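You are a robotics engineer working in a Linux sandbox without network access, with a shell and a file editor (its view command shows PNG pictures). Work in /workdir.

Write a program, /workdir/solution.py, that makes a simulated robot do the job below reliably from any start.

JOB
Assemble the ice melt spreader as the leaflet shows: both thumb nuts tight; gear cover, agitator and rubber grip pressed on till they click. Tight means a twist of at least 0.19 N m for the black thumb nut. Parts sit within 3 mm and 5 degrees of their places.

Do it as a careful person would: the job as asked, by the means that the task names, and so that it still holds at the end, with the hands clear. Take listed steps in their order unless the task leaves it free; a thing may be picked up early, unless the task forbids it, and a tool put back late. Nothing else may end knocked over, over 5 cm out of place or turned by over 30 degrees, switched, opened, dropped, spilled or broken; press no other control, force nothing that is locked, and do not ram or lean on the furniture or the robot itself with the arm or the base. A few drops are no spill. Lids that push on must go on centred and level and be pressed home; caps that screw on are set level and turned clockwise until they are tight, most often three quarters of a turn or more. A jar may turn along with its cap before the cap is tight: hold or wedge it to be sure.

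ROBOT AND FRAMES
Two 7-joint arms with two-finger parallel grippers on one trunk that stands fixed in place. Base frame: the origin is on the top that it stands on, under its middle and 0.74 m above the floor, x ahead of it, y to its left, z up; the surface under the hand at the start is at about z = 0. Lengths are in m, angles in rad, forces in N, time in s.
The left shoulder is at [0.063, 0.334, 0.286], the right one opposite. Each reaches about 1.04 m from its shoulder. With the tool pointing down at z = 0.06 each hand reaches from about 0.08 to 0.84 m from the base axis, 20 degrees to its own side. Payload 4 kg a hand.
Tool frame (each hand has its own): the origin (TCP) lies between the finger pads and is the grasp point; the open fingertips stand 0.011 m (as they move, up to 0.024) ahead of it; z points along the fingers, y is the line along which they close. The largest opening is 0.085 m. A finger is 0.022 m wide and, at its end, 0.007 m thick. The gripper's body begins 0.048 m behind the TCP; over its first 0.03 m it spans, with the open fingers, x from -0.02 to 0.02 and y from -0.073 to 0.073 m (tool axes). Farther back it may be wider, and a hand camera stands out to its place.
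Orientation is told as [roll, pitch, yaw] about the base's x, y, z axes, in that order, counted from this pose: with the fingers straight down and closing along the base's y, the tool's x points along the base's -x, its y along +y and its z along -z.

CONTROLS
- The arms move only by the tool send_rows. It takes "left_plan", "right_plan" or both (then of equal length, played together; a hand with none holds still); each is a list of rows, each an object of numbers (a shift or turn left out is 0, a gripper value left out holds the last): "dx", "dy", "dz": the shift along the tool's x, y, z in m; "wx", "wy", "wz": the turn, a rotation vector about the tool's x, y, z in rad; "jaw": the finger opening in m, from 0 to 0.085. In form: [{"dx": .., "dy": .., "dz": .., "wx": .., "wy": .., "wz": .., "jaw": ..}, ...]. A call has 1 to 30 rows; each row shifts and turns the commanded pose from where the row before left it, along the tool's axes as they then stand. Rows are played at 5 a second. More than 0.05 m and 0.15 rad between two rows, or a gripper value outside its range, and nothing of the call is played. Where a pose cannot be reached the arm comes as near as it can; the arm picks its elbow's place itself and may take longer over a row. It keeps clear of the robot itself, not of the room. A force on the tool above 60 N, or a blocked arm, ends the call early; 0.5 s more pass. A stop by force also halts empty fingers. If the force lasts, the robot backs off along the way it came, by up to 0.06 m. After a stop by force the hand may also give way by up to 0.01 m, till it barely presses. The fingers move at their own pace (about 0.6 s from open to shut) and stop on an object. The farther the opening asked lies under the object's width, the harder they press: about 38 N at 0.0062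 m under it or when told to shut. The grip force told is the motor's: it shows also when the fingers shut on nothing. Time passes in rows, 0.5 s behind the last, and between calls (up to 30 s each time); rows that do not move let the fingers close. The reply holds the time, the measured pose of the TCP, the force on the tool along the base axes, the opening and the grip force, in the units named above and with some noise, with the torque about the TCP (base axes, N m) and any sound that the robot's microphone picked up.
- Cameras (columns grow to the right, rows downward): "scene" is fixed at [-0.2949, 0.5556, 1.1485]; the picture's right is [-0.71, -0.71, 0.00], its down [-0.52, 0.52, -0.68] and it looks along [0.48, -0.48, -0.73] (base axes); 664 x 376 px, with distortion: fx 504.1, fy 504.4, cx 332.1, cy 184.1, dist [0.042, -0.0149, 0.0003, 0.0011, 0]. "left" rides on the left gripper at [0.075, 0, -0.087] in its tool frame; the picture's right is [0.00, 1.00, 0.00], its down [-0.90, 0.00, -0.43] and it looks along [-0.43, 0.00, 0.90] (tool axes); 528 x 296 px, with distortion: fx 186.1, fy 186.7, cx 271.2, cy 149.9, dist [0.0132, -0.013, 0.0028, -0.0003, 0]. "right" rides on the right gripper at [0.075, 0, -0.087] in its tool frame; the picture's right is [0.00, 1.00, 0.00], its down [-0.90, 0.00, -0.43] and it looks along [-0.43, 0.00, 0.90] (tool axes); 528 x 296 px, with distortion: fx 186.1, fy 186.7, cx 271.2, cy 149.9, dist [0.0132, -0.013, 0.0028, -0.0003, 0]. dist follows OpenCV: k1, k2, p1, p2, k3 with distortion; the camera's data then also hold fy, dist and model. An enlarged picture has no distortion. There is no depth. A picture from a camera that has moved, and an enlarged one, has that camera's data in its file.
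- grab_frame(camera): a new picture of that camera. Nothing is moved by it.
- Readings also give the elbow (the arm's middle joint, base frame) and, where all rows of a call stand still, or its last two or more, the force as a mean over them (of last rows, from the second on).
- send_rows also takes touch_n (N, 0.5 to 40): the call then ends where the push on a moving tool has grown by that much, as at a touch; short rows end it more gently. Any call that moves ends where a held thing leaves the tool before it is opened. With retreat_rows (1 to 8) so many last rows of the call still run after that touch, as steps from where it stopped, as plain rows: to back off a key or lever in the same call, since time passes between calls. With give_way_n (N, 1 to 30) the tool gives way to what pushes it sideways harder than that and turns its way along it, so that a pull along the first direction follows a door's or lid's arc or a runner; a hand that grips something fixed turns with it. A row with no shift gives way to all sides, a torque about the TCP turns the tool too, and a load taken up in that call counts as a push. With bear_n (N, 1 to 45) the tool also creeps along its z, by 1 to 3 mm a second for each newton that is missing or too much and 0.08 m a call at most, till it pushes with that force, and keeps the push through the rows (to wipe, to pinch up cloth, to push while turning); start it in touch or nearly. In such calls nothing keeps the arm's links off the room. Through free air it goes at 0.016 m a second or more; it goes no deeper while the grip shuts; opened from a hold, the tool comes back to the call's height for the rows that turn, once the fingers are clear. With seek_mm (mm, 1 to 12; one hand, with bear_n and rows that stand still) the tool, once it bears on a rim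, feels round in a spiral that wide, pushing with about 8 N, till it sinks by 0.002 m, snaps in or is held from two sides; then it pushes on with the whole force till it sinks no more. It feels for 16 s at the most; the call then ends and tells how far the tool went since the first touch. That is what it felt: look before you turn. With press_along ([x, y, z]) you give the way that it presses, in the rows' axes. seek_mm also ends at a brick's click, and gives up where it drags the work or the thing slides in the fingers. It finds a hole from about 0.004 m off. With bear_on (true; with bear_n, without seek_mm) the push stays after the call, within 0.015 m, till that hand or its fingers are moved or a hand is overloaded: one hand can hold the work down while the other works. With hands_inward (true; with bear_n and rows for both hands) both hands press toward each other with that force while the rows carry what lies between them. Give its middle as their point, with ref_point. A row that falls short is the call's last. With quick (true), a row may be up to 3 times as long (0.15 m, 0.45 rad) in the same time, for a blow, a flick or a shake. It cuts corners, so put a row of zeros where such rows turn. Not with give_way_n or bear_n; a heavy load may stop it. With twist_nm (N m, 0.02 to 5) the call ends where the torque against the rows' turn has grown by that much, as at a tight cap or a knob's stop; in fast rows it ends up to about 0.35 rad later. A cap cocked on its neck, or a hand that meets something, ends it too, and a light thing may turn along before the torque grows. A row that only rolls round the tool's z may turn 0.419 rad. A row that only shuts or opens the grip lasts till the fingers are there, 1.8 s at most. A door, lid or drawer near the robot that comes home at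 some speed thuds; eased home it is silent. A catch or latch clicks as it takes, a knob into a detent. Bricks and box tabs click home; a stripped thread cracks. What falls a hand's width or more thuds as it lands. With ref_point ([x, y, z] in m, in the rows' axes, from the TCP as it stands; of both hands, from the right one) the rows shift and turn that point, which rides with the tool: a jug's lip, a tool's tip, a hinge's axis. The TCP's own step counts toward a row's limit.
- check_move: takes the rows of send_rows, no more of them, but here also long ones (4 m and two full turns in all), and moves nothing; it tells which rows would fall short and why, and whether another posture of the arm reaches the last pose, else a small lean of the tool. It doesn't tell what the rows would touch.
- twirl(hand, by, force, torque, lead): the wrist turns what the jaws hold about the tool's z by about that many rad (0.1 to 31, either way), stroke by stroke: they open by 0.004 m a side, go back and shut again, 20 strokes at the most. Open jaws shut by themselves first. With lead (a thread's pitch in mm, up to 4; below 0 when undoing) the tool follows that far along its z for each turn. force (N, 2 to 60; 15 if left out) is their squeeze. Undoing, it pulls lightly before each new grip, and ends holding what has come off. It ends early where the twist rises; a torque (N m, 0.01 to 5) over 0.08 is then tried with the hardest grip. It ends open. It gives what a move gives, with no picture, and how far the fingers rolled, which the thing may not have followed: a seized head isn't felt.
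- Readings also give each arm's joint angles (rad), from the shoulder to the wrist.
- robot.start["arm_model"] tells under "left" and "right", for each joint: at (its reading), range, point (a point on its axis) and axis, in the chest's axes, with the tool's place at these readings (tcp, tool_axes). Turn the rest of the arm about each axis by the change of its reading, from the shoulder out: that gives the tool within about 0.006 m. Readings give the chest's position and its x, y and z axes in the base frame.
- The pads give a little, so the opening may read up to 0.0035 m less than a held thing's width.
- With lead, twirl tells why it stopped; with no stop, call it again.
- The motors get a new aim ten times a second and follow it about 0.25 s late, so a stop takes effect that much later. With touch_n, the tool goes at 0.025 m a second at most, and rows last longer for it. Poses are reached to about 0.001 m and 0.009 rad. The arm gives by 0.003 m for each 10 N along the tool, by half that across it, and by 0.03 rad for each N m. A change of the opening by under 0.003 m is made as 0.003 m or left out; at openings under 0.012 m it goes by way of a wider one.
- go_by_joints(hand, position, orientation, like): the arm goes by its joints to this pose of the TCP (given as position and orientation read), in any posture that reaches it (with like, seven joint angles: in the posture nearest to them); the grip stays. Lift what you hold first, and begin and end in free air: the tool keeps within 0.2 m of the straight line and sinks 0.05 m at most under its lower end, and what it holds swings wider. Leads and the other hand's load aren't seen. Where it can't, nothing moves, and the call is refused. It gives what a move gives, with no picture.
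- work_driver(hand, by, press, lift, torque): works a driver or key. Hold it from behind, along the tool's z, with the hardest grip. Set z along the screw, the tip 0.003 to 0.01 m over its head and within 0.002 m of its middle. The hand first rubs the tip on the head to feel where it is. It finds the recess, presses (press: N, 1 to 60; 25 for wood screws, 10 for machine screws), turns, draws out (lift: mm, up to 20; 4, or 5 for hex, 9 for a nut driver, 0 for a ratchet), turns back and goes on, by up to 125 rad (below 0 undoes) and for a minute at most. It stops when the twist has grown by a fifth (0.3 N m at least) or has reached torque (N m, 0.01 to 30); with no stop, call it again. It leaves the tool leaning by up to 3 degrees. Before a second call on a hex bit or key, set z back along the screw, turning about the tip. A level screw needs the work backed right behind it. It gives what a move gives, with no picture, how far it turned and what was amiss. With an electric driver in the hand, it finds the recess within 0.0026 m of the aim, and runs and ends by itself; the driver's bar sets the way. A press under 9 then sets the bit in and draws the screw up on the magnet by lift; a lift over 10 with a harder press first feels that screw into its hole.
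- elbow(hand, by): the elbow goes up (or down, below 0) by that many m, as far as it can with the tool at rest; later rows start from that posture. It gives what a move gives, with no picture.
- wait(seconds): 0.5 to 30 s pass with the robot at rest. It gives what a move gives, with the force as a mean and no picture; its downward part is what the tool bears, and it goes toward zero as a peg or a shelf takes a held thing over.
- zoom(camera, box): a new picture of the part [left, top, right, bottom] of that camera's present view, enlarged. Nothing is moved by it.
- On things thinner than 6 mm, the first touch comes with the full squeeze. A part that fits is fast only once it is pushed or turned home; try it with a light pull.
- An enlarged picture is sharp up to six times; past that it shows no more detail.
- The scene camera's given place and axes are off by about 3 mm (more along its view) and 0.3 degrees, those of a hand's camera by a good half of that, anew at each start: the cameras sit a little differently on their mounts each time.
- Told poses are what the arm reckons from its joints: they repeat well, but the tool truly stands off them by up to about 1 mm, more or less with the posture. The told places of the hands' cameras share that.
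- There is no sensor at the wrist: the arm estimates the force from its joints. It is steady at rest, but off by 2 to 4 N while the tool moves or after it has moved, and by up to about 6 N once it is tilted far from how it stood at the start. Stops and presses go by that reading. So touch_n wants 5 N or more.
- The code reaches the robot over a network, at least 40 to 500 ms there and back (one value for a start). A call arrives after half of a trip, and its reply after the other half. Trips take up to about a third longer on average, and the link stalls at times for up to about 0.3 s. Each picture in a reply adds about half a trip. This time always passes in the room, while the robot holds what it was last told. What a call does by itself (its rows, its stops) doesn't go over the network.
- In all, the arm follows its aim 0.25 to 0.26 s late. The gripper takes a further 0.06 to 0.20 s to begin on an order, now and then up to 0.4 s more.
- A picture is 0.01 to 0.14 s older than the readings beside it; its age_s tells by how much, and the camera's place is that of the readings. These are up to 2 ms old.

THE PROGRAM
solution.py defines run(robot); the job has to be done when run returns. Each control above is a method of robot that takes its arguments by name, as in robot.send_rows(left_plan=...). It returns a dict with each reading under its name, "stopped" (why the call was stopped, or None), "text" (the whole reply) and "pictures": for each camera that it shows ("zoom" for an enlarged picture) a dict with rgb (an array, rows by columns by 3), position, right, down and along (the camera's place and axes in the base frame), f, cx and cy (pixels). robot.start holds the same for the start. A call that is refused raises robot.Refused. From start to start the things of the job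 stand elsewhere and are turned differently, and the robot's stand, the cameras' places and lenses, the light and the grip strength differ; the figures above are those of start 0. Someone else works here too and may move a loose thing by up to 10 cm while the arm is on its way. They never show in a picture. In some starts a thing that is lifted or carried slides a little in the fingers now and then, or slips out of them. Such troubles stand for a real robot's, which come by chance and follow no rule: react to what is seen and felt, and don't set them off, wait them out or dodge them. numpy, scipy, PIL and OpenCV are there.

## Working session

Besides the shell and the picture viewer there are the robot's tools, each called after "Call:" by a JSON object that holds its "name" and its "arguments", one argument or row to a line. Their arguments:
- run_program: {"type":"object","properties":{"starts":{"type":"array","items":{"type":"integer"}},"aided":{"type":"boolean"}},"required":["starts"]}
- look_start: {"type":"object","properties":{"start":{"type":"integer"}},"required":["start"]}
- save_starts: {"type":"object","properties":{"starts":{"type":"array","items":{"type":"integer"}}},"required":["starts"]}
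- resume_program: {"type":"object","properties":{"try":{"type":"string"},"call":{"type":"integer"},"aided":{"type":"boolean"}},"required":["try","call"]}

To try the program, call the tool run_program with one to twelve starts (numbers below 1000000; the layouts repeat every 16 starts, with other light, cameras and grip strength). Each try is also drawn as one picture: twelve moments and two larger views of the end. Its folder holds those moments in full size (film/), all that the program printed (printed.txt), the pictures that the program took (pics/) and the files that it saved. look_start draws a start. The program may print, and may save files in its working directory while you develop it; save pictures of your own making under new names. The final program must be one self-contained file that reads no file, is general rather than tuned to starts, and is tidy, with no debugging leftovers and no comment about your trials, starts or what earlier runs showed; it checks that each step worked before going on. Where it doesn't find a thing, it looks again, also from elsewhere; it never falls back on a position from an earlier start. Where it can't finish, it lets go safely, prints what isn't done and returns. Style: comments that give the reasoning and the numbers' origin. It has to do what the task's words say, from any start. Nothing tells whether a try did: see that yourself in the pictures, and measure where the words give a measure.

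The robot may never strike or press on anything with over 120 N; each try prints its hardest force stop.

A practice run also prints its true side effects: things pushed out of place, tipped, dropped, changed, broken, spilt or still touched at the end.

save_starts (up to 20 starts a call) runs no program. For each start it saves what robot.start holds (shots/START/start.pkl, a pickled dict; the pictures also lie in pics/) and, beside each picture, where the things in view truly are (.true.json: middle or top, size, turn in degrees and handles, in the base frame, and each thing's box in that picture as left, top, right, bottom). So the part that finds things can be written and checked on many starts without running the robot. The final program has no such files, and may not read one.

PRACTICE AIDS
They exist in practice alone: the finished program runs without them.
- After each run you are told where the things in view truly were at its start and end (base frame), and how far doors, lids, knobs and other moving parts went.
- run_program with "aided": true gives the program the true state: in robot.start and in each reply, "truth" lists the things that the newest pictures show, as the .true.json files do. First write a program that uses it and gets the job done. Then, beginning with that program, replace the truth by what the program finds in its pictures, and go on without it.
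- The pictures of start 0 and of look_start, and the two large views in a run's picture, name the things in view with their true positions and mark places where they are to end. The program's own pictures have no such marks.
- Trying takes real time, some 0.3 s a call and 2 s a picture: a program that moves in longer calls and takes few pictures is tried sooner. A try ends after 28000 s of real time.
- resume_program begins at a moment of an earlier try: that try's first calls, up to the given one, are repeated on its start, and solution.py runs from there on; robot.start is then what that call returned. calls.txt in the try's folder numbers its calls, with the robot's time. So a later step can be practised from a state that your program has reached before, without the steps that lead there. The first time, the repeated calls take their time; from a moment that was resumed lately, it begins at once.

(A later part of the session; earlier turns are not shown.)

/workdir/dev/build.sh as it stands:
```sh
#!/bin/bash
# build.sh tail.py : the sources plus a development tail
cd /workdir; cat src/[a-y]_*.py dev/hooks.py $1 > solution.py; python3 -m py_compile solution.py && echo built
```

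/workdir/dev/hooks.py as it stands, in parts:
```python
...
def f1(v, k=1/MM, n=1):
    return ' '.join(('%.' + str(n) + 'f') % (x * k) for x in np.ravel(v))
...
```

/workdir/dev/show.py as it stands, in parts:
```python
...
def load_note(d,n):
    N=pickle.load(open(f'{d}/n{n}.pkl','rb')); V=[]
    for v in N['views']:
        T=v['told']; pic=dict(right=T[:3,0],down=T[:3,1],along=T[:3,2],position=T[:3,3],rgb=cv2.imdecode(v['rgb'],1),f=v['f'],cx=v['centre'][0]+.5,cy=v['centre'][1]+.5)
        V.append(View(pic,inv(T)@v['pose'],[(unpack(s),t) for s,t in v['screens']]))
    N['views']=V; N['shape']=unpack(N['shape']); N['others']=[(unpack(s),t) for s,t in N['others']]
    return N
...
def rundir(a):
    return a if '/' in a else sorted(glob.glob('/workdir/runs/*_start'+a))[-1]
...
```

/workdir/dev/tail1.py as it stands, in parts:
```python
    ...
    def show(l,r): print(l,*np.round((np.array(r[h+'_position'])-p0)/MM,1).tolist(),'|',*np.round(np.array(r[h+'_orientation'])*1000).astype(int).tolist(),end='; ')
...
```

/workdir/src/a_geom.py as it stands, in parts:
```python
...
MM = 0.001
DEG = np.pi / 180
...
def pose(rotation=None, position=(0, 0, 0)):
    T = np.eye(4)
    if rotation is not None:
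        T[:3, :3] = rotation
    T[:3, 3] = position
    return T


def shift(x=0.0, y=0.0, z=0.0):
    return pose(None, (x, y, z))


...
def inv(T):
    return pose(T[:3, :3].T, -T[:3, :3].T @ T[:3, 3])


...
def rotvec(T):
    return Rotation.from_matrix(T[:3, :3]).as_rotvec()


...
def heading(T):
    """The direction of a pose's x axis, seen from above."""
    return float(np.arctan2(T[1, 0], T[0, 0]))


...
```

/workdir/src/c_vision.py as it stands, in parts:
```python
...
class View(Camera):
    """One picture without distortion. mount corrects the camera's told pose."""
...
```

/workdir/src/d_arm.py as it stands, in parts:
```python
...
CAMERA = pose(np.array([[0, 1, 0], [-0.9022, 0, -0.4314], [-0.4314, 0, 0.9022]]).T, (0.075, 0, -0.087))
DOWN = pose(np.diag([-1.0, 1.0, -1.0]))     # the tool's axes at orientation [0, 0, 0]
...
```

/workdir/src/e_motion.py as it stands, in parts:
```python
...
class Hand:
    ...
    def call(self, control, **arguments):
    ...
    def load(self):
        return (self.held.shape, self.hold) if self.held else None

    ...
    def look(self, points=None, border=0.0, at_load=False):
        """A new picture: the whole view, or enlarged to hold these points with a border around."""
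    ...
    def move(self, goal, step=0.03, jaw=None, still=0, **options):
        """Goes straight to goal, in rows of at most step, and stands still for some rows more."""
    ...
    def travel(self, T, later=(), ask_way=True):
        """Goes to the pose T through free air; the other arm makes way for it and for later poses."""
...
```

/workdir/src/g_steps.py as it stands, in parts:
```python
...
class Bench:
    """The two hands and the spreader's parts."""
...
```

```bash
cd /workdir; cat runs/012_start2/log.txt | cut -c1-170 | head -120
```

```text
n1 pads s0.99 d 0.7 -0.6 -0.6 r -0.0 -0.0 -0.0
0.6 -0.3 -0.8 0.05 0.04 0.01
n2 pads s1.00 d -0.2 -1.0 0.6 r -0.1 -0.0 0.0
0.9 0.0 0.6 0.03 0.05 0.03
== gear spindle: left, tilt 0
  [5] t11 l go_by_joints  p 338.5 28.6 212.1 F -1 -2 0 Tz 0.15 w 85.1  
  [6] t13 l send_rows  p 338.2 29.5 211.9 F -2 -2 0 Tz 0.12 w 25.6  {"left joints allow a turn about the tool's z of": [4.712, -3.665]}
n3 gear spindle s0.93 d 2.1 2.0 0.3 r -0.0 -0.1 -0.0
  [8] t14 l send_rows  p 340.1 30.9 156.6 F -0 -2 0 Tz 0.25 w 25.6  {"left joints allow a turn about the tool's z of": [4.712, -3.665]}
n4 gear spindle s0.95 d 0.4 -0.2 0.9 r -0.0 -0.1 0.0
  [10] t17 l send_rows {'touch_n': 8} p 340.0 31.0 123.1 F -2 -2 -2 Tz 0.26 w 25.6  {"left joints allow a turn about the tool's z of": [4.712, -3.665]}
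n5 gear spindle s0.94 d 0.0 -0.1 -0.1 r -0.0 -0.0 -0.0
  [12] t18 l send_rows  p 340.0 30.7 123.0 F -2 -2 -2 Tz 0.25 w 8.0  {"left joints allow a turn about the tool's z of": [4.712, -3.665]}
width 8.0 of 8.0
  [13] t20 l send_rows  p 340.2 31.0 143.2 F -1 -2 0 Tz -0.07 w 8.0  {"left joints allow a turn about the tool's z of": [4.712, -3.665]}
  [14] t21 l send_rows  p 340.0 30.9 213.4 F -0 -2 -1 Tz -0.01 w 8.0  {"left joints allow a turn about the tool's z of": [4.712, -3.665]}
n6 hold s0.54 d 0.2 -2.6 -0.1 r 1.4 0.1 -0.1
  [16] t23 l go_by_joints  p 340.0 31.5 300.5 F -0 -1 -1 Tz 0.13 w 8.0  
  [17] t32 l go_by_joints  p 354.2 -159.5 254.8 F -1 -2 0 Tz 0.13 w 8.0  
n7 body s0.89 d 0.5 0.6 -0.0 r 0.1 0.1 -0.5
n8 hold s0.94 d 0.0 2.8 -0.2 r -1.3 0.1 0.1
  [21] t33 l send_rows  p 354.9 -160.0 250.0 F -0 -1 -0 Tz 0.17 w 8.0  {"left joints allow a turn about the tool's z of": [0.873, -5.934]}
  [22] t34 l send_rows  p 355.0 -159.9 171.8 F -1 -3 -1 Tz 0.20 w 8.0  {"left joints allow a turn about the tool's z of": [1.222, -6.109]}
n9 body s0.91 d -0.1 -0.0 0.1 r 0.0 0.0 0.0
  [25] t36 l send_rows  p 354.7 -159.9 156.1 F -2 -1 -1 Tz 0.15 w 8.0  {"left joints allow a turn about the tool's z of": [1.222, -6.109]}
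  [26] t38 l send_rows {'touch_n': 6} p 354.3 -160.2 146.0 F -1 -2 -0 Tz 0.21 w 8.0  {"left joints allow a turn about the tool's z of": [1.222, -6.109]}
entry touched False height 4.2
  [27] t40 l send_rows {'touch_n': 6} p 355.0 -160.2 142.9 F -1 -0 -0 Tz 0.17 w 8.0 stopped in row 7 (left hand): the force on the tool changed by as much as was asked; t
seat touched True height 1.1
  [28] t42 l send_rows  p 355.0 -160.3 142.9 F -1 -0 -0 Tz 0.17 w 16.3  {"left joints allow a turn about the tool's z of": [1.222, -6.109]}
  [29] t43 l send_rows  p 354.5 -160.1 153.3 F -2 -0 -1 Tz -0.16 w 16.3  {"left joints allow a turn about the tool's z of": [1.222, -6.109]}
  [30] t44 l send_rows  p 354.3 -159.8 227.5 F -2 -0 -2 Tz 0.10 w 16.3  {"left joints allow a turn about the tool's z of": [1.047, -5.934]}
  [31] t46 l send_rows  p 354.3 -160.1 227.4 F -2 0 -1 Tz 0.10 w 85.1  {"left joints allow a turn about the tool's z of": [1.047, -5.934]}
n10 body s0.93 d -0.1 0.0 0.2 r -0.0 0.2 -0.0
n11 check s0.94 d 0.8 0.4 3.5 r -0.0 0.2 0.0
== gear crank: right, tilt 1
  [34] t48 r go_by_joints  p 480.9 -439.0 228.5 F 1 -0 -1 Tz 0.02 w 85.1  
  [35] t50 r go_by_joints  p 464.2 -335.1 141.2 F -1 -0 -1 Tz 0.17 w 85.1  
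  [36] t52 r send_rows  p 464.2 -334.8 141.2 F -1 -1 -1 Tz 0.16 w 28.8  {"right joints allow a turn about the tool's z of": [0.873, -6.283]}
n12 gear crank s0.85 d 0.3 0.5 2.1 r -0.5 1.4 -0.0
  [38] t54 r send_rows  p 465.9 -334.5 87.4 F -0 -2 0 Tz 0.01 w 28.8  {"right joints allow a turn about the tool's z of": [0.873, -6.283]}
n13 gear crank s0.90 d -0.2 -0.1 1.1 r -0.3 0.3 0.0
  [40] t56 r send_rows {'touch_n': 8} p 465.3 -334.7 52.8 F -0 1 -0 Tz 0.03 w 28.8  {"right joints allow a turn about the tool's z of": [0.698, -6.283]}
n14 gear crank s0.89 d -0.2 -0.0 0.4 r 0.1 0.1 0.1
  [42] t58 r send_rows  p 465.5 -334.7 53.3 F -0 1 0 Tz 0.02 w 14.1  {"right joints allow a turn about the tool's z of": [0.698, -6.283]}
width 14.1 of 11.0
  [43] t60 r send_rows  p 465.4 -334.5 73.3 F 0 -0 -1 Tz 0.06 w 14.1  {"right joints allow a turn about the tool's z of": [0.698, -6.283]}
  [44] t61 r send_rows  p 465.6 -334.6 143.1 F -2 -1 -1 Tz 0.10 w 14.1  {"right joints allow a turn about the tool's z of": [0.873, -6.283]}
n15 hold s0.98 d 0.2 0.2 0.1 r 0.1 -0.0 0.1
  [46] t64 l go_by_joints  p 281.5 159.9 380.1 F 1 1 -1 Tz 0.15 w 85.1  
  [47] t66 r go_by_joints  p 465.4 -334.6 240.0 F -1 0 0 Tz 0.07 w 14.1  
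  [48] t68 r go_by_joints  p 376.2 -190.3 237.4 F -0 -1 -2 Tz 0.11 w 14.1  
  [49] t70 r go_by_joints  p 268.4 -116.1 240.0 F -2 -1 0 Tz 0.12 w 14.1  
  [50] t72 r go_by_joints  p 268.4 -116.1 207.9 F 0 -0 1 Tz 0.02 w 14.1  
n16 body s0.91 d -1.2 -0.3 -0.4 r 0.0 0.0 0.1
n17 hold s0.79 d -0.2 1.3 0.6 r 0.4 -0.5 0.6
  [54] t73 r send_rows  p 288.7 -95.1 202.1 F -1 -1 -0 Tz 0.06 w 14.1  {"right joints allow a turn about the tool's z of": [1.047, -6.109]}
  [55] t75 r send_rows  p 288.3 -94.7 83.5 F -0 -1 -0 Tz 0.09 w 14.1  {"right joints allow a turn about the tool's z of": [1.92, -6.109]}
n18 body s0.83 d 0.1 -0.0 -0.3 r 0.1 0.0 0.2
  [58] t76 r send_rows  p 288.3 -95.1 67.6 F 1 -1 -1 Tz 0.09 w 14.1  {"right joints allow a turn about the tool's z of": [1.92, -6.109]}
  [59] t77 r send_rows  p 288.2 -94.4 67.5 F 1 -1 -0 Tz 0.10 w 14.1  {"right joints allow a turn about the tool's z of": [1.92, -6.109]}
  [60] t79 r send_rows {'touch_n': 6} p 289.0 -94.7 58.2 F -1 -1 -1 Tz 0.17 w 14.1  {"right joints allow a turn about the tool's z of": [1.92, -6.109]}
entry touched False height 2.5
  [61] t80 r send_rows {'touch_n': 6} p 288.0 -94.9 56.8 F -2 -1 0 Tz 0.04 w 14.1 stopped in row 4 (right hand): the force on the tool changed by as much as was asked; th
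seat touched True height 1.3
  [62] t82 r send_rows  p 288.1 -94.1 56.8 F -1 -2 -0 Tz 0.06 w 18.9  {"right joints allow a turn about the tool's z of": [1.92, -6.109]}
  [63] t83 r send_rows  p 287.8 -93.7 67.0 F 1 -1 -1 Tz -0.09 w 19.2  {"right joints allow a turn about the tool's z of": [1.92, -6.109]}
  [64] t84 r send_rows  p 289.1 -94.5 142.5 F -0 -1 0 Tz 0.04 w 19.2  {"right joints allow a turn about the tool's z of": [1.92, -6.283]}
  [65] t86 r send_rows  p 289.2 -94.4 142.0 F -0 -1 1 Tz 0.04 w 84.8  {"right joints allow a turn about the tool's z of": [1.92, -6.283]}
n19 body s0.84 d -0.0 0.2 -0.5 r 0.1 0.0 -0.1
n20 check s0.85 d 0.3 -0.9 1.4 r 0.0 1.2 0.9
== gear cover: left, tilt 0
  [68] t90 r go_by_joints  p 396.2 -190.8 193.0 F -1 -0 1 Tz 0.07 w 84.8  
  [69] t92 r go_by_joints  p 460.4 -330.2 260.1 F -0 -2 0 Tz 0.08 w 84.8  
  [70] t103 l go_by_joints  p 216.6 -28.6 142.7 F 0 -0 -0 Tz 0.20 w 85.1  
  [71] t105 l send_rows  p 216.5 -28.5 142.6 F 0 -0 -0 Tz 0.21 w 40.3  {"left joints allow a turn about the tool's z of": [5.585, -2.443]}
n21 gear cover s0.94 d 1.4 2.4 0.2 r -0.1 -0.3 0.4
  [73] t106 l send_rows  p 218.0 -26.2 87.9 F -2 -2 -1 Tz 0.15 w 40.3  {"left joints allow a turn about the tool's z of": [5.585, -2.443]}
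n22 gear cover s0.93 d 0.3 -0.1 0.1 r -0.2 -0.2 0.1
  [75] t109 l send_rows {'touch_n': 8} p 218.0 -26.0 52.3 F -2 -2 0 Tz 0.37 w 40.3  {"left joints allow a turn about the tool's z of": [5.585, -2.618]}
n23 gear cover s0.88 d 0.2 -0.1 0.1 r -0.2 -0.2 0.0
  [77] t111 l send_rows  p 218.0 -26.0 52.7 F -2 -2 1 Tz 0.34 w 21.1  {"left joints allow a turn about the tool's z of": [5.585, -2.618]}
width 21.1 of 22.0
  [78] t113 l send_rows  p 217.8 -26.0 73.0 F 0 -0 -1 Tz 0.04 w 21.1  {"left joints allow a turn about the tool's z of": [5.585, -2.443]}
  [79] t114 l send_rows  p 218.0 -25.8 143.1 F 1 -2 -2 Tz 0.07 w 21.1  {"left joints allow a turn about the tool's z of": [5.585, -2.443]}
n24 hold s0.92 d -0.5 -1.5 0.2 r 0.9 -1.0 0.5
  [81] t118 r go_by_joints  p 239.5 -544.4 380.5 F 1 -2 -0 Tz 0.00 w 84.8  
  [82] t119 l go_by_joints  p 217.9 -26.3 240.0 F -1 -0 -3 Tz -0.09 w 21.1  
  [83] t122 l go_by_joints  p 324.5 -213.5 209.3 F -2 -0 -1 Tz 0.27 w 21.1  
n25 body s0.79 d 1.7 2.5 1.2 r -0.0 -0.1 -0.2
n26 spindle s0.72 d -0.3 -0.1 0.1 r 0.1 -0.1 -0.0
n27 hold s0.94 d 0.5 0.8 -0.1 r -0.5 -0.2 0.1
  [87] t125 l send_rows  p 355.0 -159.2 206.2 F -0 -2 -2 Tz 0.08 w 21.1  {"left joints allow a turn about the tool's z of": [5.76, -1.396]}
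  [88] t126 l send_rows  p 355.2 -159.1 210.9 F 2 0 -3 Tz 0.09 w 21.1  {"left joints allow a turn about the tool's z of": [5.76, -1.396]}
n28 body s0.78 d 0.2 0.3 -0.1 r 0.1 -0.2 -0.1
n29 spindle s0.80 d -0.1 -0.0 0.1 r -0.0 -0.0 -0.0
  [91] t128 l send_rows  p 355.2 -159.3 174.2 F -1 -1 -1 Tz 0.25 w 21.1  {"left joints allow a turn about the tool's z of": [5.76, -1.396]}
  [92] t130 l send_rows {'touch_n': 6} p 355.3 -158.6 164.9 F -0 -1 0 Tz 0.25 w 21.1  {"left joints allow a turn about the tool's z of": [5.76, -1.571]}
entry touched False height 66.2
  [93] t134 l send_rows {'touch_n': 6} p 355.3 -158.1 117.2 F -1 -2 1 Tz 0.27 w 21.1  {"left joints allow a turn about the tool's z of": [5.76, -1.571]}
slide touched False height 18.5
  [94] t137 l send_rows {'touch_n': 6} p 356.0 -158.0 108.7 F -1 -1 -2 Tz 0.27 w 20.8 stopped in row 11 (left hand): the force on the tool changed by as much as was asked
seat touched True height 10.0
  [95] t140 l send_rows {'bear_n': 30, 'press_along': [-0.02, 0.0, 1.0]} p 355.8 -158.9 100.4 F -6 9 29 Tz 0.49 w 21.1  {"left joints allow a turn about the tool's z of":
pressed height 1.7
  [96] t142 l send_rows  p 355.7 -158.7 100.3 F 2 -2 -2 Tz 0.20 w 30.1  {"left joints allow a turn about the tool's z of": [5.76, -1.571]}
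  [97] t143 l send_rows  p 356.1 -159.3 99.6 F 1 0 11 Tz 0.20 w 30.4  {"left joints allow a turn about the tool's z of": [5.76, -1.571]}
  [98] t144 l send_rows  p 356.1 -157.6 166.6 F -1 -1 -1 Tz 0.11 w 30.1  {"left joints allow a turn about the tool's z of": [5.76, -1.571]}
  [99] t146 l send_rows  p 356.2 -157.7 166.6 F -1 -0 -0 Tz 0.13 w 85.1  {"left joints allow a turn about the tool's z of": [5.76, -1.571]}
n30 body s0.72 d 0.0 -0.4 0.4 r -0.3 0.0 -0.0
n31 check s0.87 d -1.1 0.0 3.9 r 0.3 0.8 -0.6
== spinner disc: right, tilt 0
  [102] t151 l go_by_joints  p 376.9 86.3 259.9 F 0 -3 -1 Tz 0.07 w 85.1  
  [103] t155 r go_by_joints  p 359.2 -349.1 333.1 F -0 0 -0 Tz 0.10 w 84.8  
  [104] t158 r go_by_joints  p 290.8 -118.0 285.8 F -0 -1 -1 Tz 0.13 w 84.8  
  [105] t161 r go_by_joints  p 67.2 -10.2 239.5 F -0 0 1 Tz -0.01 w 84.8  
  [106] t163 r go_by_joints  p 70.9 171.6 126.2 F -1 -1 1 Tz 0.08 w 84.8  
  [107] t164 r send_rows  p 70.8 172.1 126.7 F -0 -1 0 Tz 0.07 w 38.1  {"right joints allow a turn about the tool's z of": [2.443, -4.887]}
n32 spinner disc s0.95 d -0.3 -0.6 0.3 r -0.0 -0.0 0.3
  [109] t166 r send_rows  p 70.8 170.9 71.5 F -1 -0 1 Tz 0.08 w 38.1  {"right joints allow a turn about the tool's z of": [2.094, -4.887]}
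```

View /workdir/runs/012_start2/film.png

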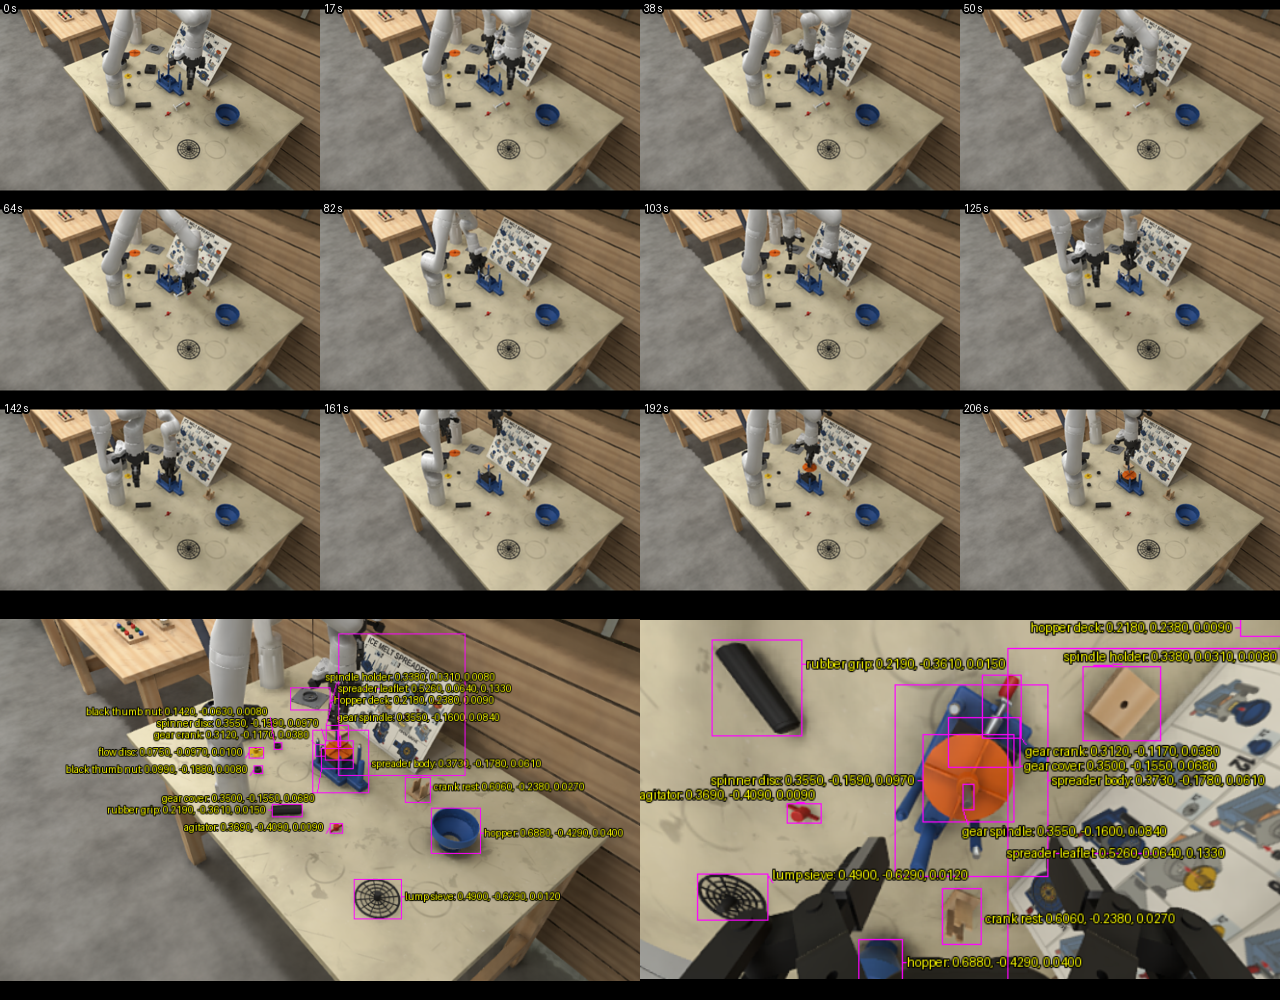

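```bash
cd /workdir; grep -E "\[(94|95|27)\]" runs/012_start2/log.txt; tail -28 runs/012_start2/log.txt | sed 's/{"\(left\|right\) joints[^}]*}//' | cut -c1-150; head -5 runs/012_start2/calls.txt; grep -n bear runs/012_start2/calls.txt; python3 dev/show.py 2 3 0.8 5:1 6 8 14:1 15 17 24 25:1 29:3 
```

```text
  [27] t40 l send_rows {'touch_n': 6} p 355.0 -160.2 142.9 F -1 -0 -0 Tz 0.17 w 8.0 stopped in row 7 (left hand): the force on the tool changed by as much as was asked; the commanded pose now lies on the row's line, as far along as the tool got {"left joints allow a turn about the tool's z of": [1.222, -6.109], 'stopped in row 7 (left hand)': "the force on the tool changed by as much as was asked; the commanded pose now lies on the row's line, as far along as the tool got"}
  [94] t137 l send_rows {'touch_n': 6} p 356.0 -158.0 108.7 F -1 -1 -2 Tz 0.27 w 20.8 stopped in row 11 (left hand): the force on the tool changed by as much as was asked; the commanded pose now lies on the row's line, as far along as the tool got {"left joints allow a turn about the tool's z of": [5.76, -1.571], 'stopped in row 11 (left hand)': "the force on the tool changed by as much as was asked; the commanded pose now lies on the row's line, as far along as the tool got"}
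  [95] t140 l send_rows {'bear_n': 30, 'press_along': [-0.02, 0.0, 1.0]} p 355.8 -158.9 100.4 F -6 9 29 Tz 0.49 w 21.1  {"left joints allow a turn about the tool's z of": [5.76, -1.571], 'heard': 'snap'}
  [113] t170 r send_rows  p 70.8 171.3 36.8 F -0 1 -0 Tz 0.05 w 19.2  
width 19.2 of 20.0
  [114] t172 r send_rows  p 70.9 171.7 56.9 F -0 1 -2 Tz 0.02 w 19.2  
  [115] t173 r send_rows  p 70.5 170.8 127.3 F -0 -2 -1 Tz 0.03 w 19.2  
n35 hold s0.89 d 0.2 1.0 0.3 r -0.3 -0.3 -0.6
  [117] t175 r go_by_joints  p 66.8 -10.4 240.4 F -1 -0 0 Tz 0.03 w 19.2  
  [118] t181 r go_by_joints  p 237.5 -63.8 240.0 F -2 -0 -2 Tz 0.02 w 18.9  
  [119] t187 r go_by_joints  p 353.5 -201.1 239.6 F -2 0 0 Tz 0.12 w 18.9  
  [120] t188 r go_by_joints  p 413.8 -174.4 195.8 F -1 -0 -2 Tz -0.02 w 18.9  
n36 body s0.66 d -0.5 -2.9 1.1 r -0.2 -0.0 0.1
n37 spindle s0.80 d 0.1 0.2 0.1 r -0.1 0.1 0.0
n38 hold s0.84 d 0.7 -1.4 0.1 r 0.6 -0.4 0.2
  [124] t190 r send_rows  p 355.8 -160.0 192.0 F -0 0 0 Tz 0.03 w 18.9  
n39 body s0.66 d -0.1 0.2 -1.7 r -0.1 0.0 -0.0
n40 spindle s0.80 d 0.5 -0.0 0.1 r 0.0 0.2 -0.0
  [127] t192 r send_rows  p 356.8 -159.8 182.9 F -1 -1 -0 Tz 0.09 w 18.9  
  [128] t194 r send_rows {'touch_n': 6} p 356.7 -159.8 173.4 F 2 -1 -1 Tz 0.02 w 18.9  
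entry touched False height 53.2
  [129] t197 r send_rows {'touch_n': 6} p 356.5 -159.4 138.6 F 0 -1 -1 Tz 0.12 w 18.9  
slide touched False height 18.4
  [130] t200 r send_rows {'touch_n': 6} p 356.5 -159.2 122.9 F 0 -2 -0 Tz 0.16 w 18.9 stopped in row 15 (right hand): the force on the tool changed by
seat touched True height 2.7
  [131] t202 r send_rows  p 356.5 -159.2 122.9 F 1 -2 -1 Tz 0.16 w 27.5  
  [132] t203 r send_rows  p 356.1 -159.7 132.8 F -0 -2 -2 Tz -0.05 w 27.5  
  [133] t204 r send_rows  p 355.8 -159.4 207.9 F 1 -1 -0 Tz 0.11 w 27.5  
  [134] t206 r send_rows  p 356.0 -159.3 208.1 F 1 -0 0 Tz 0.13 w 85.1  
n41 body s0.65 d 0.0 0.1 0.2 r -0.1 -0.0 -0.0
n42 check s0.81 d -0.1 -0.6 2.4 r -0.0 0.9 1.8
1 0.1 s zoom
2 0.2 s zoom
3 0.6 s zoom
4 0.8 s zoom
5 10.8 s go_by_joints
```

View /tmp/a.png

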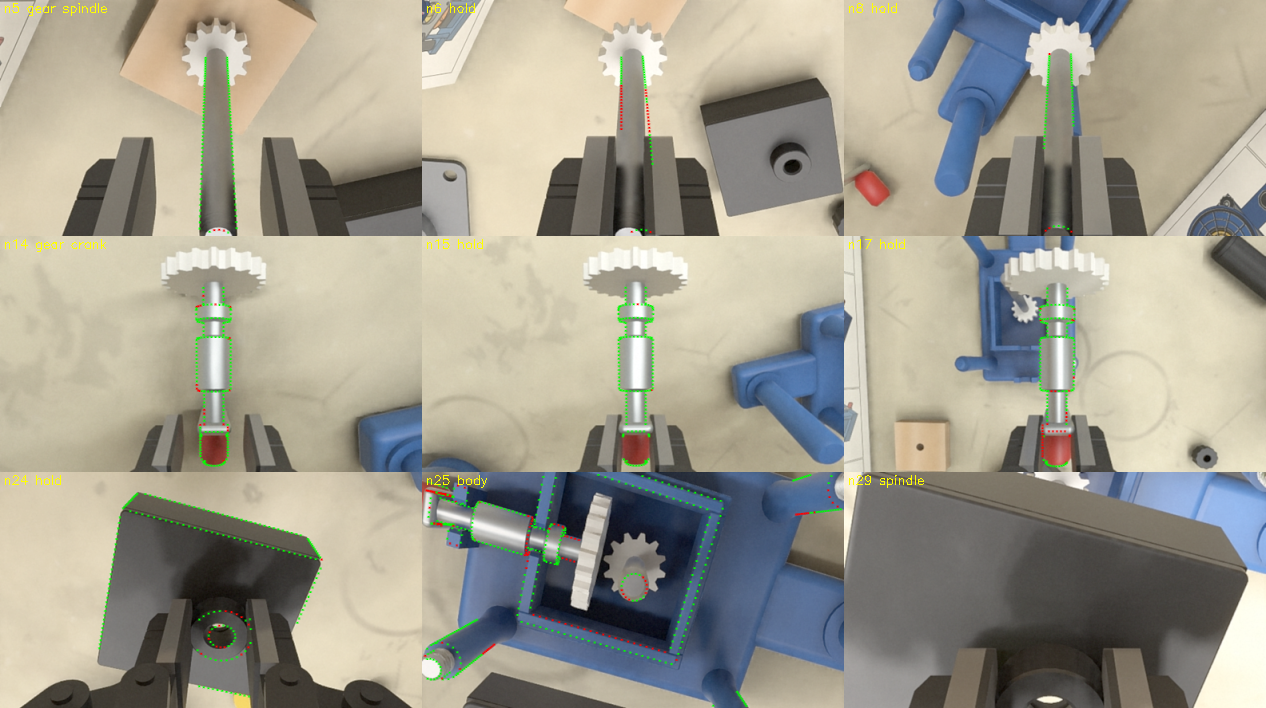

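```bash
cd /workdir; cat > /tmp/t.py <<'EOF'
__name__='x'
exec(open('/workdir/dev/show.py').read())
d=rundir('2')
for n in (6,8,15,17,24,27,35,38):
    N=load_note(d,n); v=N['views'][0]
    C=inv(N['axes'])@v.told
    print(n,np.round(C[:3,3]/MM,2),np.round(rotvec(inv(CAMERA)@C)/DEG,2))
EOF
python3 /tmp/t.py; ls runs/012_start2/pics | head -20; cat runs/012_start2/pics/015*.json
```

```text
6 [ 75.9   -1.12 -86.95] [-0.01 -0.03 -0.06]
8 [ 74.48   1.18 -87.12] [ 0.07 -0.02  0.02]
15 [ 75.49  -0.67 -86.88] [ 0.07  0.08 -0.03]
17 [ 75.35   0.61 -86.97] [0.07 0.03 0.03]
24 [ 76.22  -0.84 -86.52] [-0.02 -0.01 -0.05]
27 [ 76.62   0.16 -87.31] [ 0.11 -0.06 -0.04]
35 [ 74.85   0.65 -86.8 ] [ 0.07 -0.   -0.05]
38 [ 75.46  -0.97 -87.12] [0.1  0.03 0.02]
000_left.json
000_left.png
000_right.json
000_right.png
000_scene.json
000_scene.png
001_zoom.json
001_zoom.png
002_zoom.json
002_zoom.png
003_zoom.json
003_zoom.png
004_zoom.json
004_zoom.png
008_zoom.json
008_zoom.png
010_zoom.json
010_zoom.png
013_zoom.json
013_zoom.pngcat: 'runs/012_start2/pics/015*.json': No such file or directory
```

```bash
cd /workdir; cat > /tmp/t.py <<'EOF'
def run(robot):
    bench = Bench(robot); h = bench.hands[0]
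    def series(label, n=7):
        p0 = h.tool[:3,3].copy(); t0=h.reply['t']; out=[]
        v = h.look(); out.append('pic ' + f1((v.told @ inv(CAMERA))[:3,3]-p0))
        for i in range(n):
            h.call('wait', seconds=0.5); out.append('%.1f: '%(h.reply['t']-t0) + f1(h.tool[:3,3]-p0))
        print(label, 'miss', f1(p0-h.aim[:3,3]), '|', ' | '.join(out))
    print(f1((inv(h.tool) @ h.lens.told)[:3,3], n=2))
    h.move(shift(0.0,0.1,-0.1) @ h.aim); series('rows')
    h.move(shift(0.0,0.0,0.07) @ h.aim); series('up')
    h.move(shift(0.0,0.0,-0.05) @ h.aim, step=0.01, still=3); series('slow')
    h.travel(shift(0.0,0.15,0.0) @ h.aim); series('joints')
    h.move(shift(0.0,0.0,0.07) @ h.aim, still=3); series('up still')
    h.move(shift(0.0,0.0,-0.01) @ h.aim, step=0.0015); series('creep')
EOF
dev/build.sh /tmp/t.py
```

```text
built
```

Call:
{"name": "run_program", "arguments": {
  "starts": [2],
  "aided": true
}}

```text
start 2: the program crashed; ended at 29 s after 28 calls; force stops 0; side effects: none; picture: runs/013_start2/film.png
truly, at the start (base frame, m): spreader body middle [0.373, -0.178, 0.061], turned 136.0 degrees; gear spindle middle [0.338, 0.029, 0.064], turned -47.0 degrees; gear crank middle [0.445, -0.347, 0.025], turned 31.0 degrees; spinner disc middle [0.071, 0.172, 0.011], turned -86.0 degrees; hopper deck middle [0.218, 0.238, 0.009], turned 158.0 degrees; flow disc middle [0.075, -0.097, 0.01], turned -39.0 degrees; hopper middle [0.688, -0.429, 0.04], turned 83.0 degrees; lump sieve middle [0.49, -0.629, 0.012], turned 161.0 degrees; gear cover middle [0.217, -0.021, 0.018], turned 88.0 degrees; black thumb nut middle [0.099, -0.188, 0.008], turned 57.0 degrees; black thumb nut middle [0.142, -0.063, 0.008], turned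 25.0 degrees; agitator middle [0.369, -0.409, 0.009], turned -137.0 degrees; rubber grip middle [0.219, -0.361, 0.015], turned 10.0 degrees; spreader leaflet middle [0.526, 0.064, 0.133], turned -47.0 degrees; spindle holder middle [0.338, 0.029, 0.008], turned -47.0 degrees; crank rest middle [0.606, -0.238, 0.027], turned -45.0 degrees
truly, at the end (base frame, m): spreader body middle [0.373, -0.178, 0.061], turned 136.0 degrees; gear spindle middle [0.338, 0.029, 0.064], turned -47.0 degrees; gear crank middle [0.445, -0.347, 0.025], turned 31.0 degrees; spinner disc middle [0.071, 0.172, 0.011], turned -86.0 degrees; hopper deck middle [0.218, 0.238, 0.009], turned 158.0 degrees; flow disc middle [0.075, -0.097, 0.01], turned -39.0 degrees; hopper middle [0.688, -0.429, 0.04], turned 83.0 degrees; lump sieve middle [0.49, -0.629, 0.012], turned 161.0 degrees; gear cover middle [0.217, -0.021, 0.018], turned 88.0 degrees; black thumb nut middle [0.099, -0.188, 0.008], turned 57.0 degrees; black thumb nut middle [0.142, -0.063, 0.008], turned 25.0 degrees; agitator middle [0.369, -0.409, 0.009], turned -137.0 degrees; rubber grip middle [0.219, -0.361, 0.015], turned 10.0 degrees; spreader leaflet middle [0.526, 0.064, 0.133], turned -47.0 degrees; spindle holder middle [0.338, 0.029, 0.008], turned -47.0 degrees; crank rest middle [0.606, -0.238, 0.027], turned -45.0 degrees
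73.93 0.90 -87.05
rows miss 0.3 0.4 0.4 | pic 0.6 1.2 -0.1 | 1.2: 0.1 -0.3 0.0 | 2.3: 0.1 -0.3 0.1 | 3.4: 0.1 -0.3 0.1 | 4.4: 0.1 -0.3 0.1 | 5.6: 0.1 -0.3 0.1 | 6.6: 0.1 -0.3 0.1 | 7.7: 0.1 -0.3 0.1
up miss -0.2 0.2 0.5 | pic 0.4 0.8 -0.3 | 1.3: 0.0 -0.3 -0.5 | 2.3: -0.1 -0.3 -0.4 | 3.4: 0.0 -0.3 -0.4 | 4.5: 0.0 -0.3 -0.4 | 5.6: 0.0 -0.3 -0.4 | 6.8: 0.0 -0.3 -0.4 | 7.9: -0.1 -0.3 -0.4
slow miss -0.3 -0.2 -0.4 | pic 0.7 1.1 -0.1 | 1.2: 0.0 0.0 0.0 | 2.3: 0.0 0.0 0.0 | 3.3: 0.0 0.0 0.0 | 4.4: 0.0 0.0 0.0 | 5.5: 0.0 0.0 0.0 | 6.6: 0.0 0.0 0.0 | 7.7: 0.0 0.0 0.0
Traceback (most recent call last):
  File "solution.py", line 1419, in run
    h.travel(shift(0.0,0.15,0.0) @ h.aim); series('joints')
    ~~~~~~~~^^^^^^^^^^^^^^^^^^^^^^^^^^^^^
  File "solution.py", line 942, in travel
    raise Trouble(f'the {self.name} arm was stopped on its way: {reply["stopped"]}')
<run_path>.Trouble: the left arm was stopped on its way: stopped (left hand): the arm was blocked; the commanded pose is now the measured one
```

```bash
cd /workdir; cat > /tmp/t.py <<'EOF'
__name__='x'
exec(open('/workdir/dev/show.py').read())
d='/workdir/runs/012_start2'
for n in (6,8,24,27,15,17,35,38):
    N=load_note(d,n); v=N['views'][0]
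    C=N['axes']@CAMERA
    print(n,np.round(N['axes'][:3,3]/MM),round(heading(N['axes'])/DEG),np.round((v.told[:3,3]-C[:3,3])/MM,2),np.round(rotvec(v.told@inv(C))/DEG,2))
for n in range(16):
    s=pickle.load(open(f'shots/{n}/start.pkl','rb'))
    o=[]
    for h in ('left','right'):
        T=pose(Rotation.from_euler('xyz',s[h+'_orientation']).as_matrix(),s[h+'_position'])@DOWN
        v=View(s['pictures'][h]); C=T@CAMERA
        o+=[np.round(T[:3,3],2),np.round((v.told[:3,3]-C[:3,3])/MM,2),np.round(rotvec(v.told@inv(C))/DEG,2)]
    print(n,*o)
EOF
python3 /tmp/t.py
```

```text
6 [340.  31. 213.] -17 [ 1.19  0.8  -0.05] [ 0.06 -0.01  0.04]
8 [ 354. -160.  255.] 166 [0.78 1.02 0.15] [ 0.01  0.07 -0.03]
24 [218. -26. 143.] 13 [ 1.    1.1  -0.47] [0.03 0.02 0.04]
27 [ 324. -214.  209.] 61 [0.93 1.34 0.34] [0.13 0.01 0.01]
15 [ 466. -335.  143.] -149 [-0.08 -0.82 -0.12] [0.02 0.09 0.06]
17 [ 268. -116.  208.] -45 [-0.19 -0.67  0.1 ] [-0.08 -0.03 -0.02]
35 [ 70. 171. 127.] 34 [ 0.24 -0.62 -0.2 ] [ 0.06 -0.05  0.04]
38 [ 414. -174.  196.] 165 [-0.7  -0.82  0.13] [ 0.06  0.09 -0.01]
0 [ 0.46 -0.02  0.36] [0.3  0.57 0.1 ] [ 0.06 -0.    0.01] [ 0.42 -0.63  0.31] [-0.03 -0.27 -0.15] [0.06 0.06 0.01]
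1 [0.46 0.04 0.36] [-1.23  0.36  0.15] [0.04 0.09 0.1 ] [ 0.49 -0.37  0.29] [0.57 0.1  0.25] [0.02 0.1  0.06]
2 [ 0.46 -0.02  0.36] [1.07 0.9  0.05] [0.   0.13 0.04] [ 0.47 -0.5   0.35] [-0.1  -0.72  0.  ] [0.06 0.05 0.01]
3 [0.38 0.26 0.31] [ 0.77 -0.43  0.15] [-0.01 -0.01  0.04] [ 0.37 -0.03  0.28] [-0.47 -0.17 -0.35] [ 0.04 -0.02  0.02]
4 [ 0.46 -0.    0.36] [-1.3 -0.3 -0. ] [-0.04  0.1  -0.08] [ 0.43 -0.46  0.31] [0.3  0.53 0.  ] [-0.01  0.11 -0.06]
5 [0.46 0.03 0.36] [ 1.3  -0.02  0.  ] [-0.03  0.02  0.03] [ 0.46 -0.43  0.27] [-0.23 -0.68 -0.15] [-0.1   0.08 -0.05]
6 [0.47 0.42 0.33] [-0.97 -0.58 -0.15] [-0.01 -0.01 -0.05] [0.38 0.02 0.28] [0.  0.2 0. ] [ 0.03  0.04 -0.13]
7 [ 0.37 -0.07  0.32] [-1.3  0.1 -0.2] [ 0.13 -0.   -0.03] [ 0.44 -0.56  0.33] [0.33 0.5  0.15] [0.1  0.01 0.04]
8 [0.46 0.03 0.36] [-1.2   0.15 -0.1 ] [-0.07  0.15  0.04] [ 0.55 -0.5   0.26] [ 0.   0.5 -0.1] [-0.01  0.09  0.01]
9 [0.46 0.06 0.36] [ 0.27  1.15 -0.05] [-0.07  0.15  0.07] [ 0.45 -0.44  0.26] [ 0.17 -0.33 -0.15] [-0.13  0.12 -0.01]
10 [ 0.45 -0.08  0.32] [ 0.9 -0.7  0.1] [-0.06  0.12  0.06] [ 0.4  -0.42  0.35] [-0.4 -0.1 -0.1] [-0.09  0.13  0.06]
11 [0.4  0.48 0.32] [0.07 0.95 0.15] [-0.02  0.03  0.12] [ 0.38 -0.02  0.26] [-0.6   0.05 -0.4 ] [0.01 0.07 0.1 ]
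12 [ 0.46 -0.06  0.36] [-0.4  1.1  0.2] [ 0.06  0.08 -0.11] [ 0.46 -0.49  0.31] [ 0.2 -0.1  0.1] [ 0.03  0.04 -0.06]
13 [ 0.54 -0.03  0.29] [-1.2  0.  -0. ] [0.02 0.09 0.01] [ 0.42 -0.47  0.27] [0.47 0.55 0.15] [-0.01  0.14  0.01]
14 [ 0.46 -0.05  0.36] [-0.2   1.53 -0.3 ] [ 0.15  0.07 -0.04] [ 0.42 -0.57  0.29] [ 0.3  -0.62 -0.2 ] [ 0.15  0.15 -0.09]
15 [0.41 0.36 0.28] [0.07 0.82 0.15] [-0.05  0.12  0.02] [ 0.38 -0.03  0.33] [-0.2 -0.5 -0.1] [ 0.02  0.04 -0.01]
```

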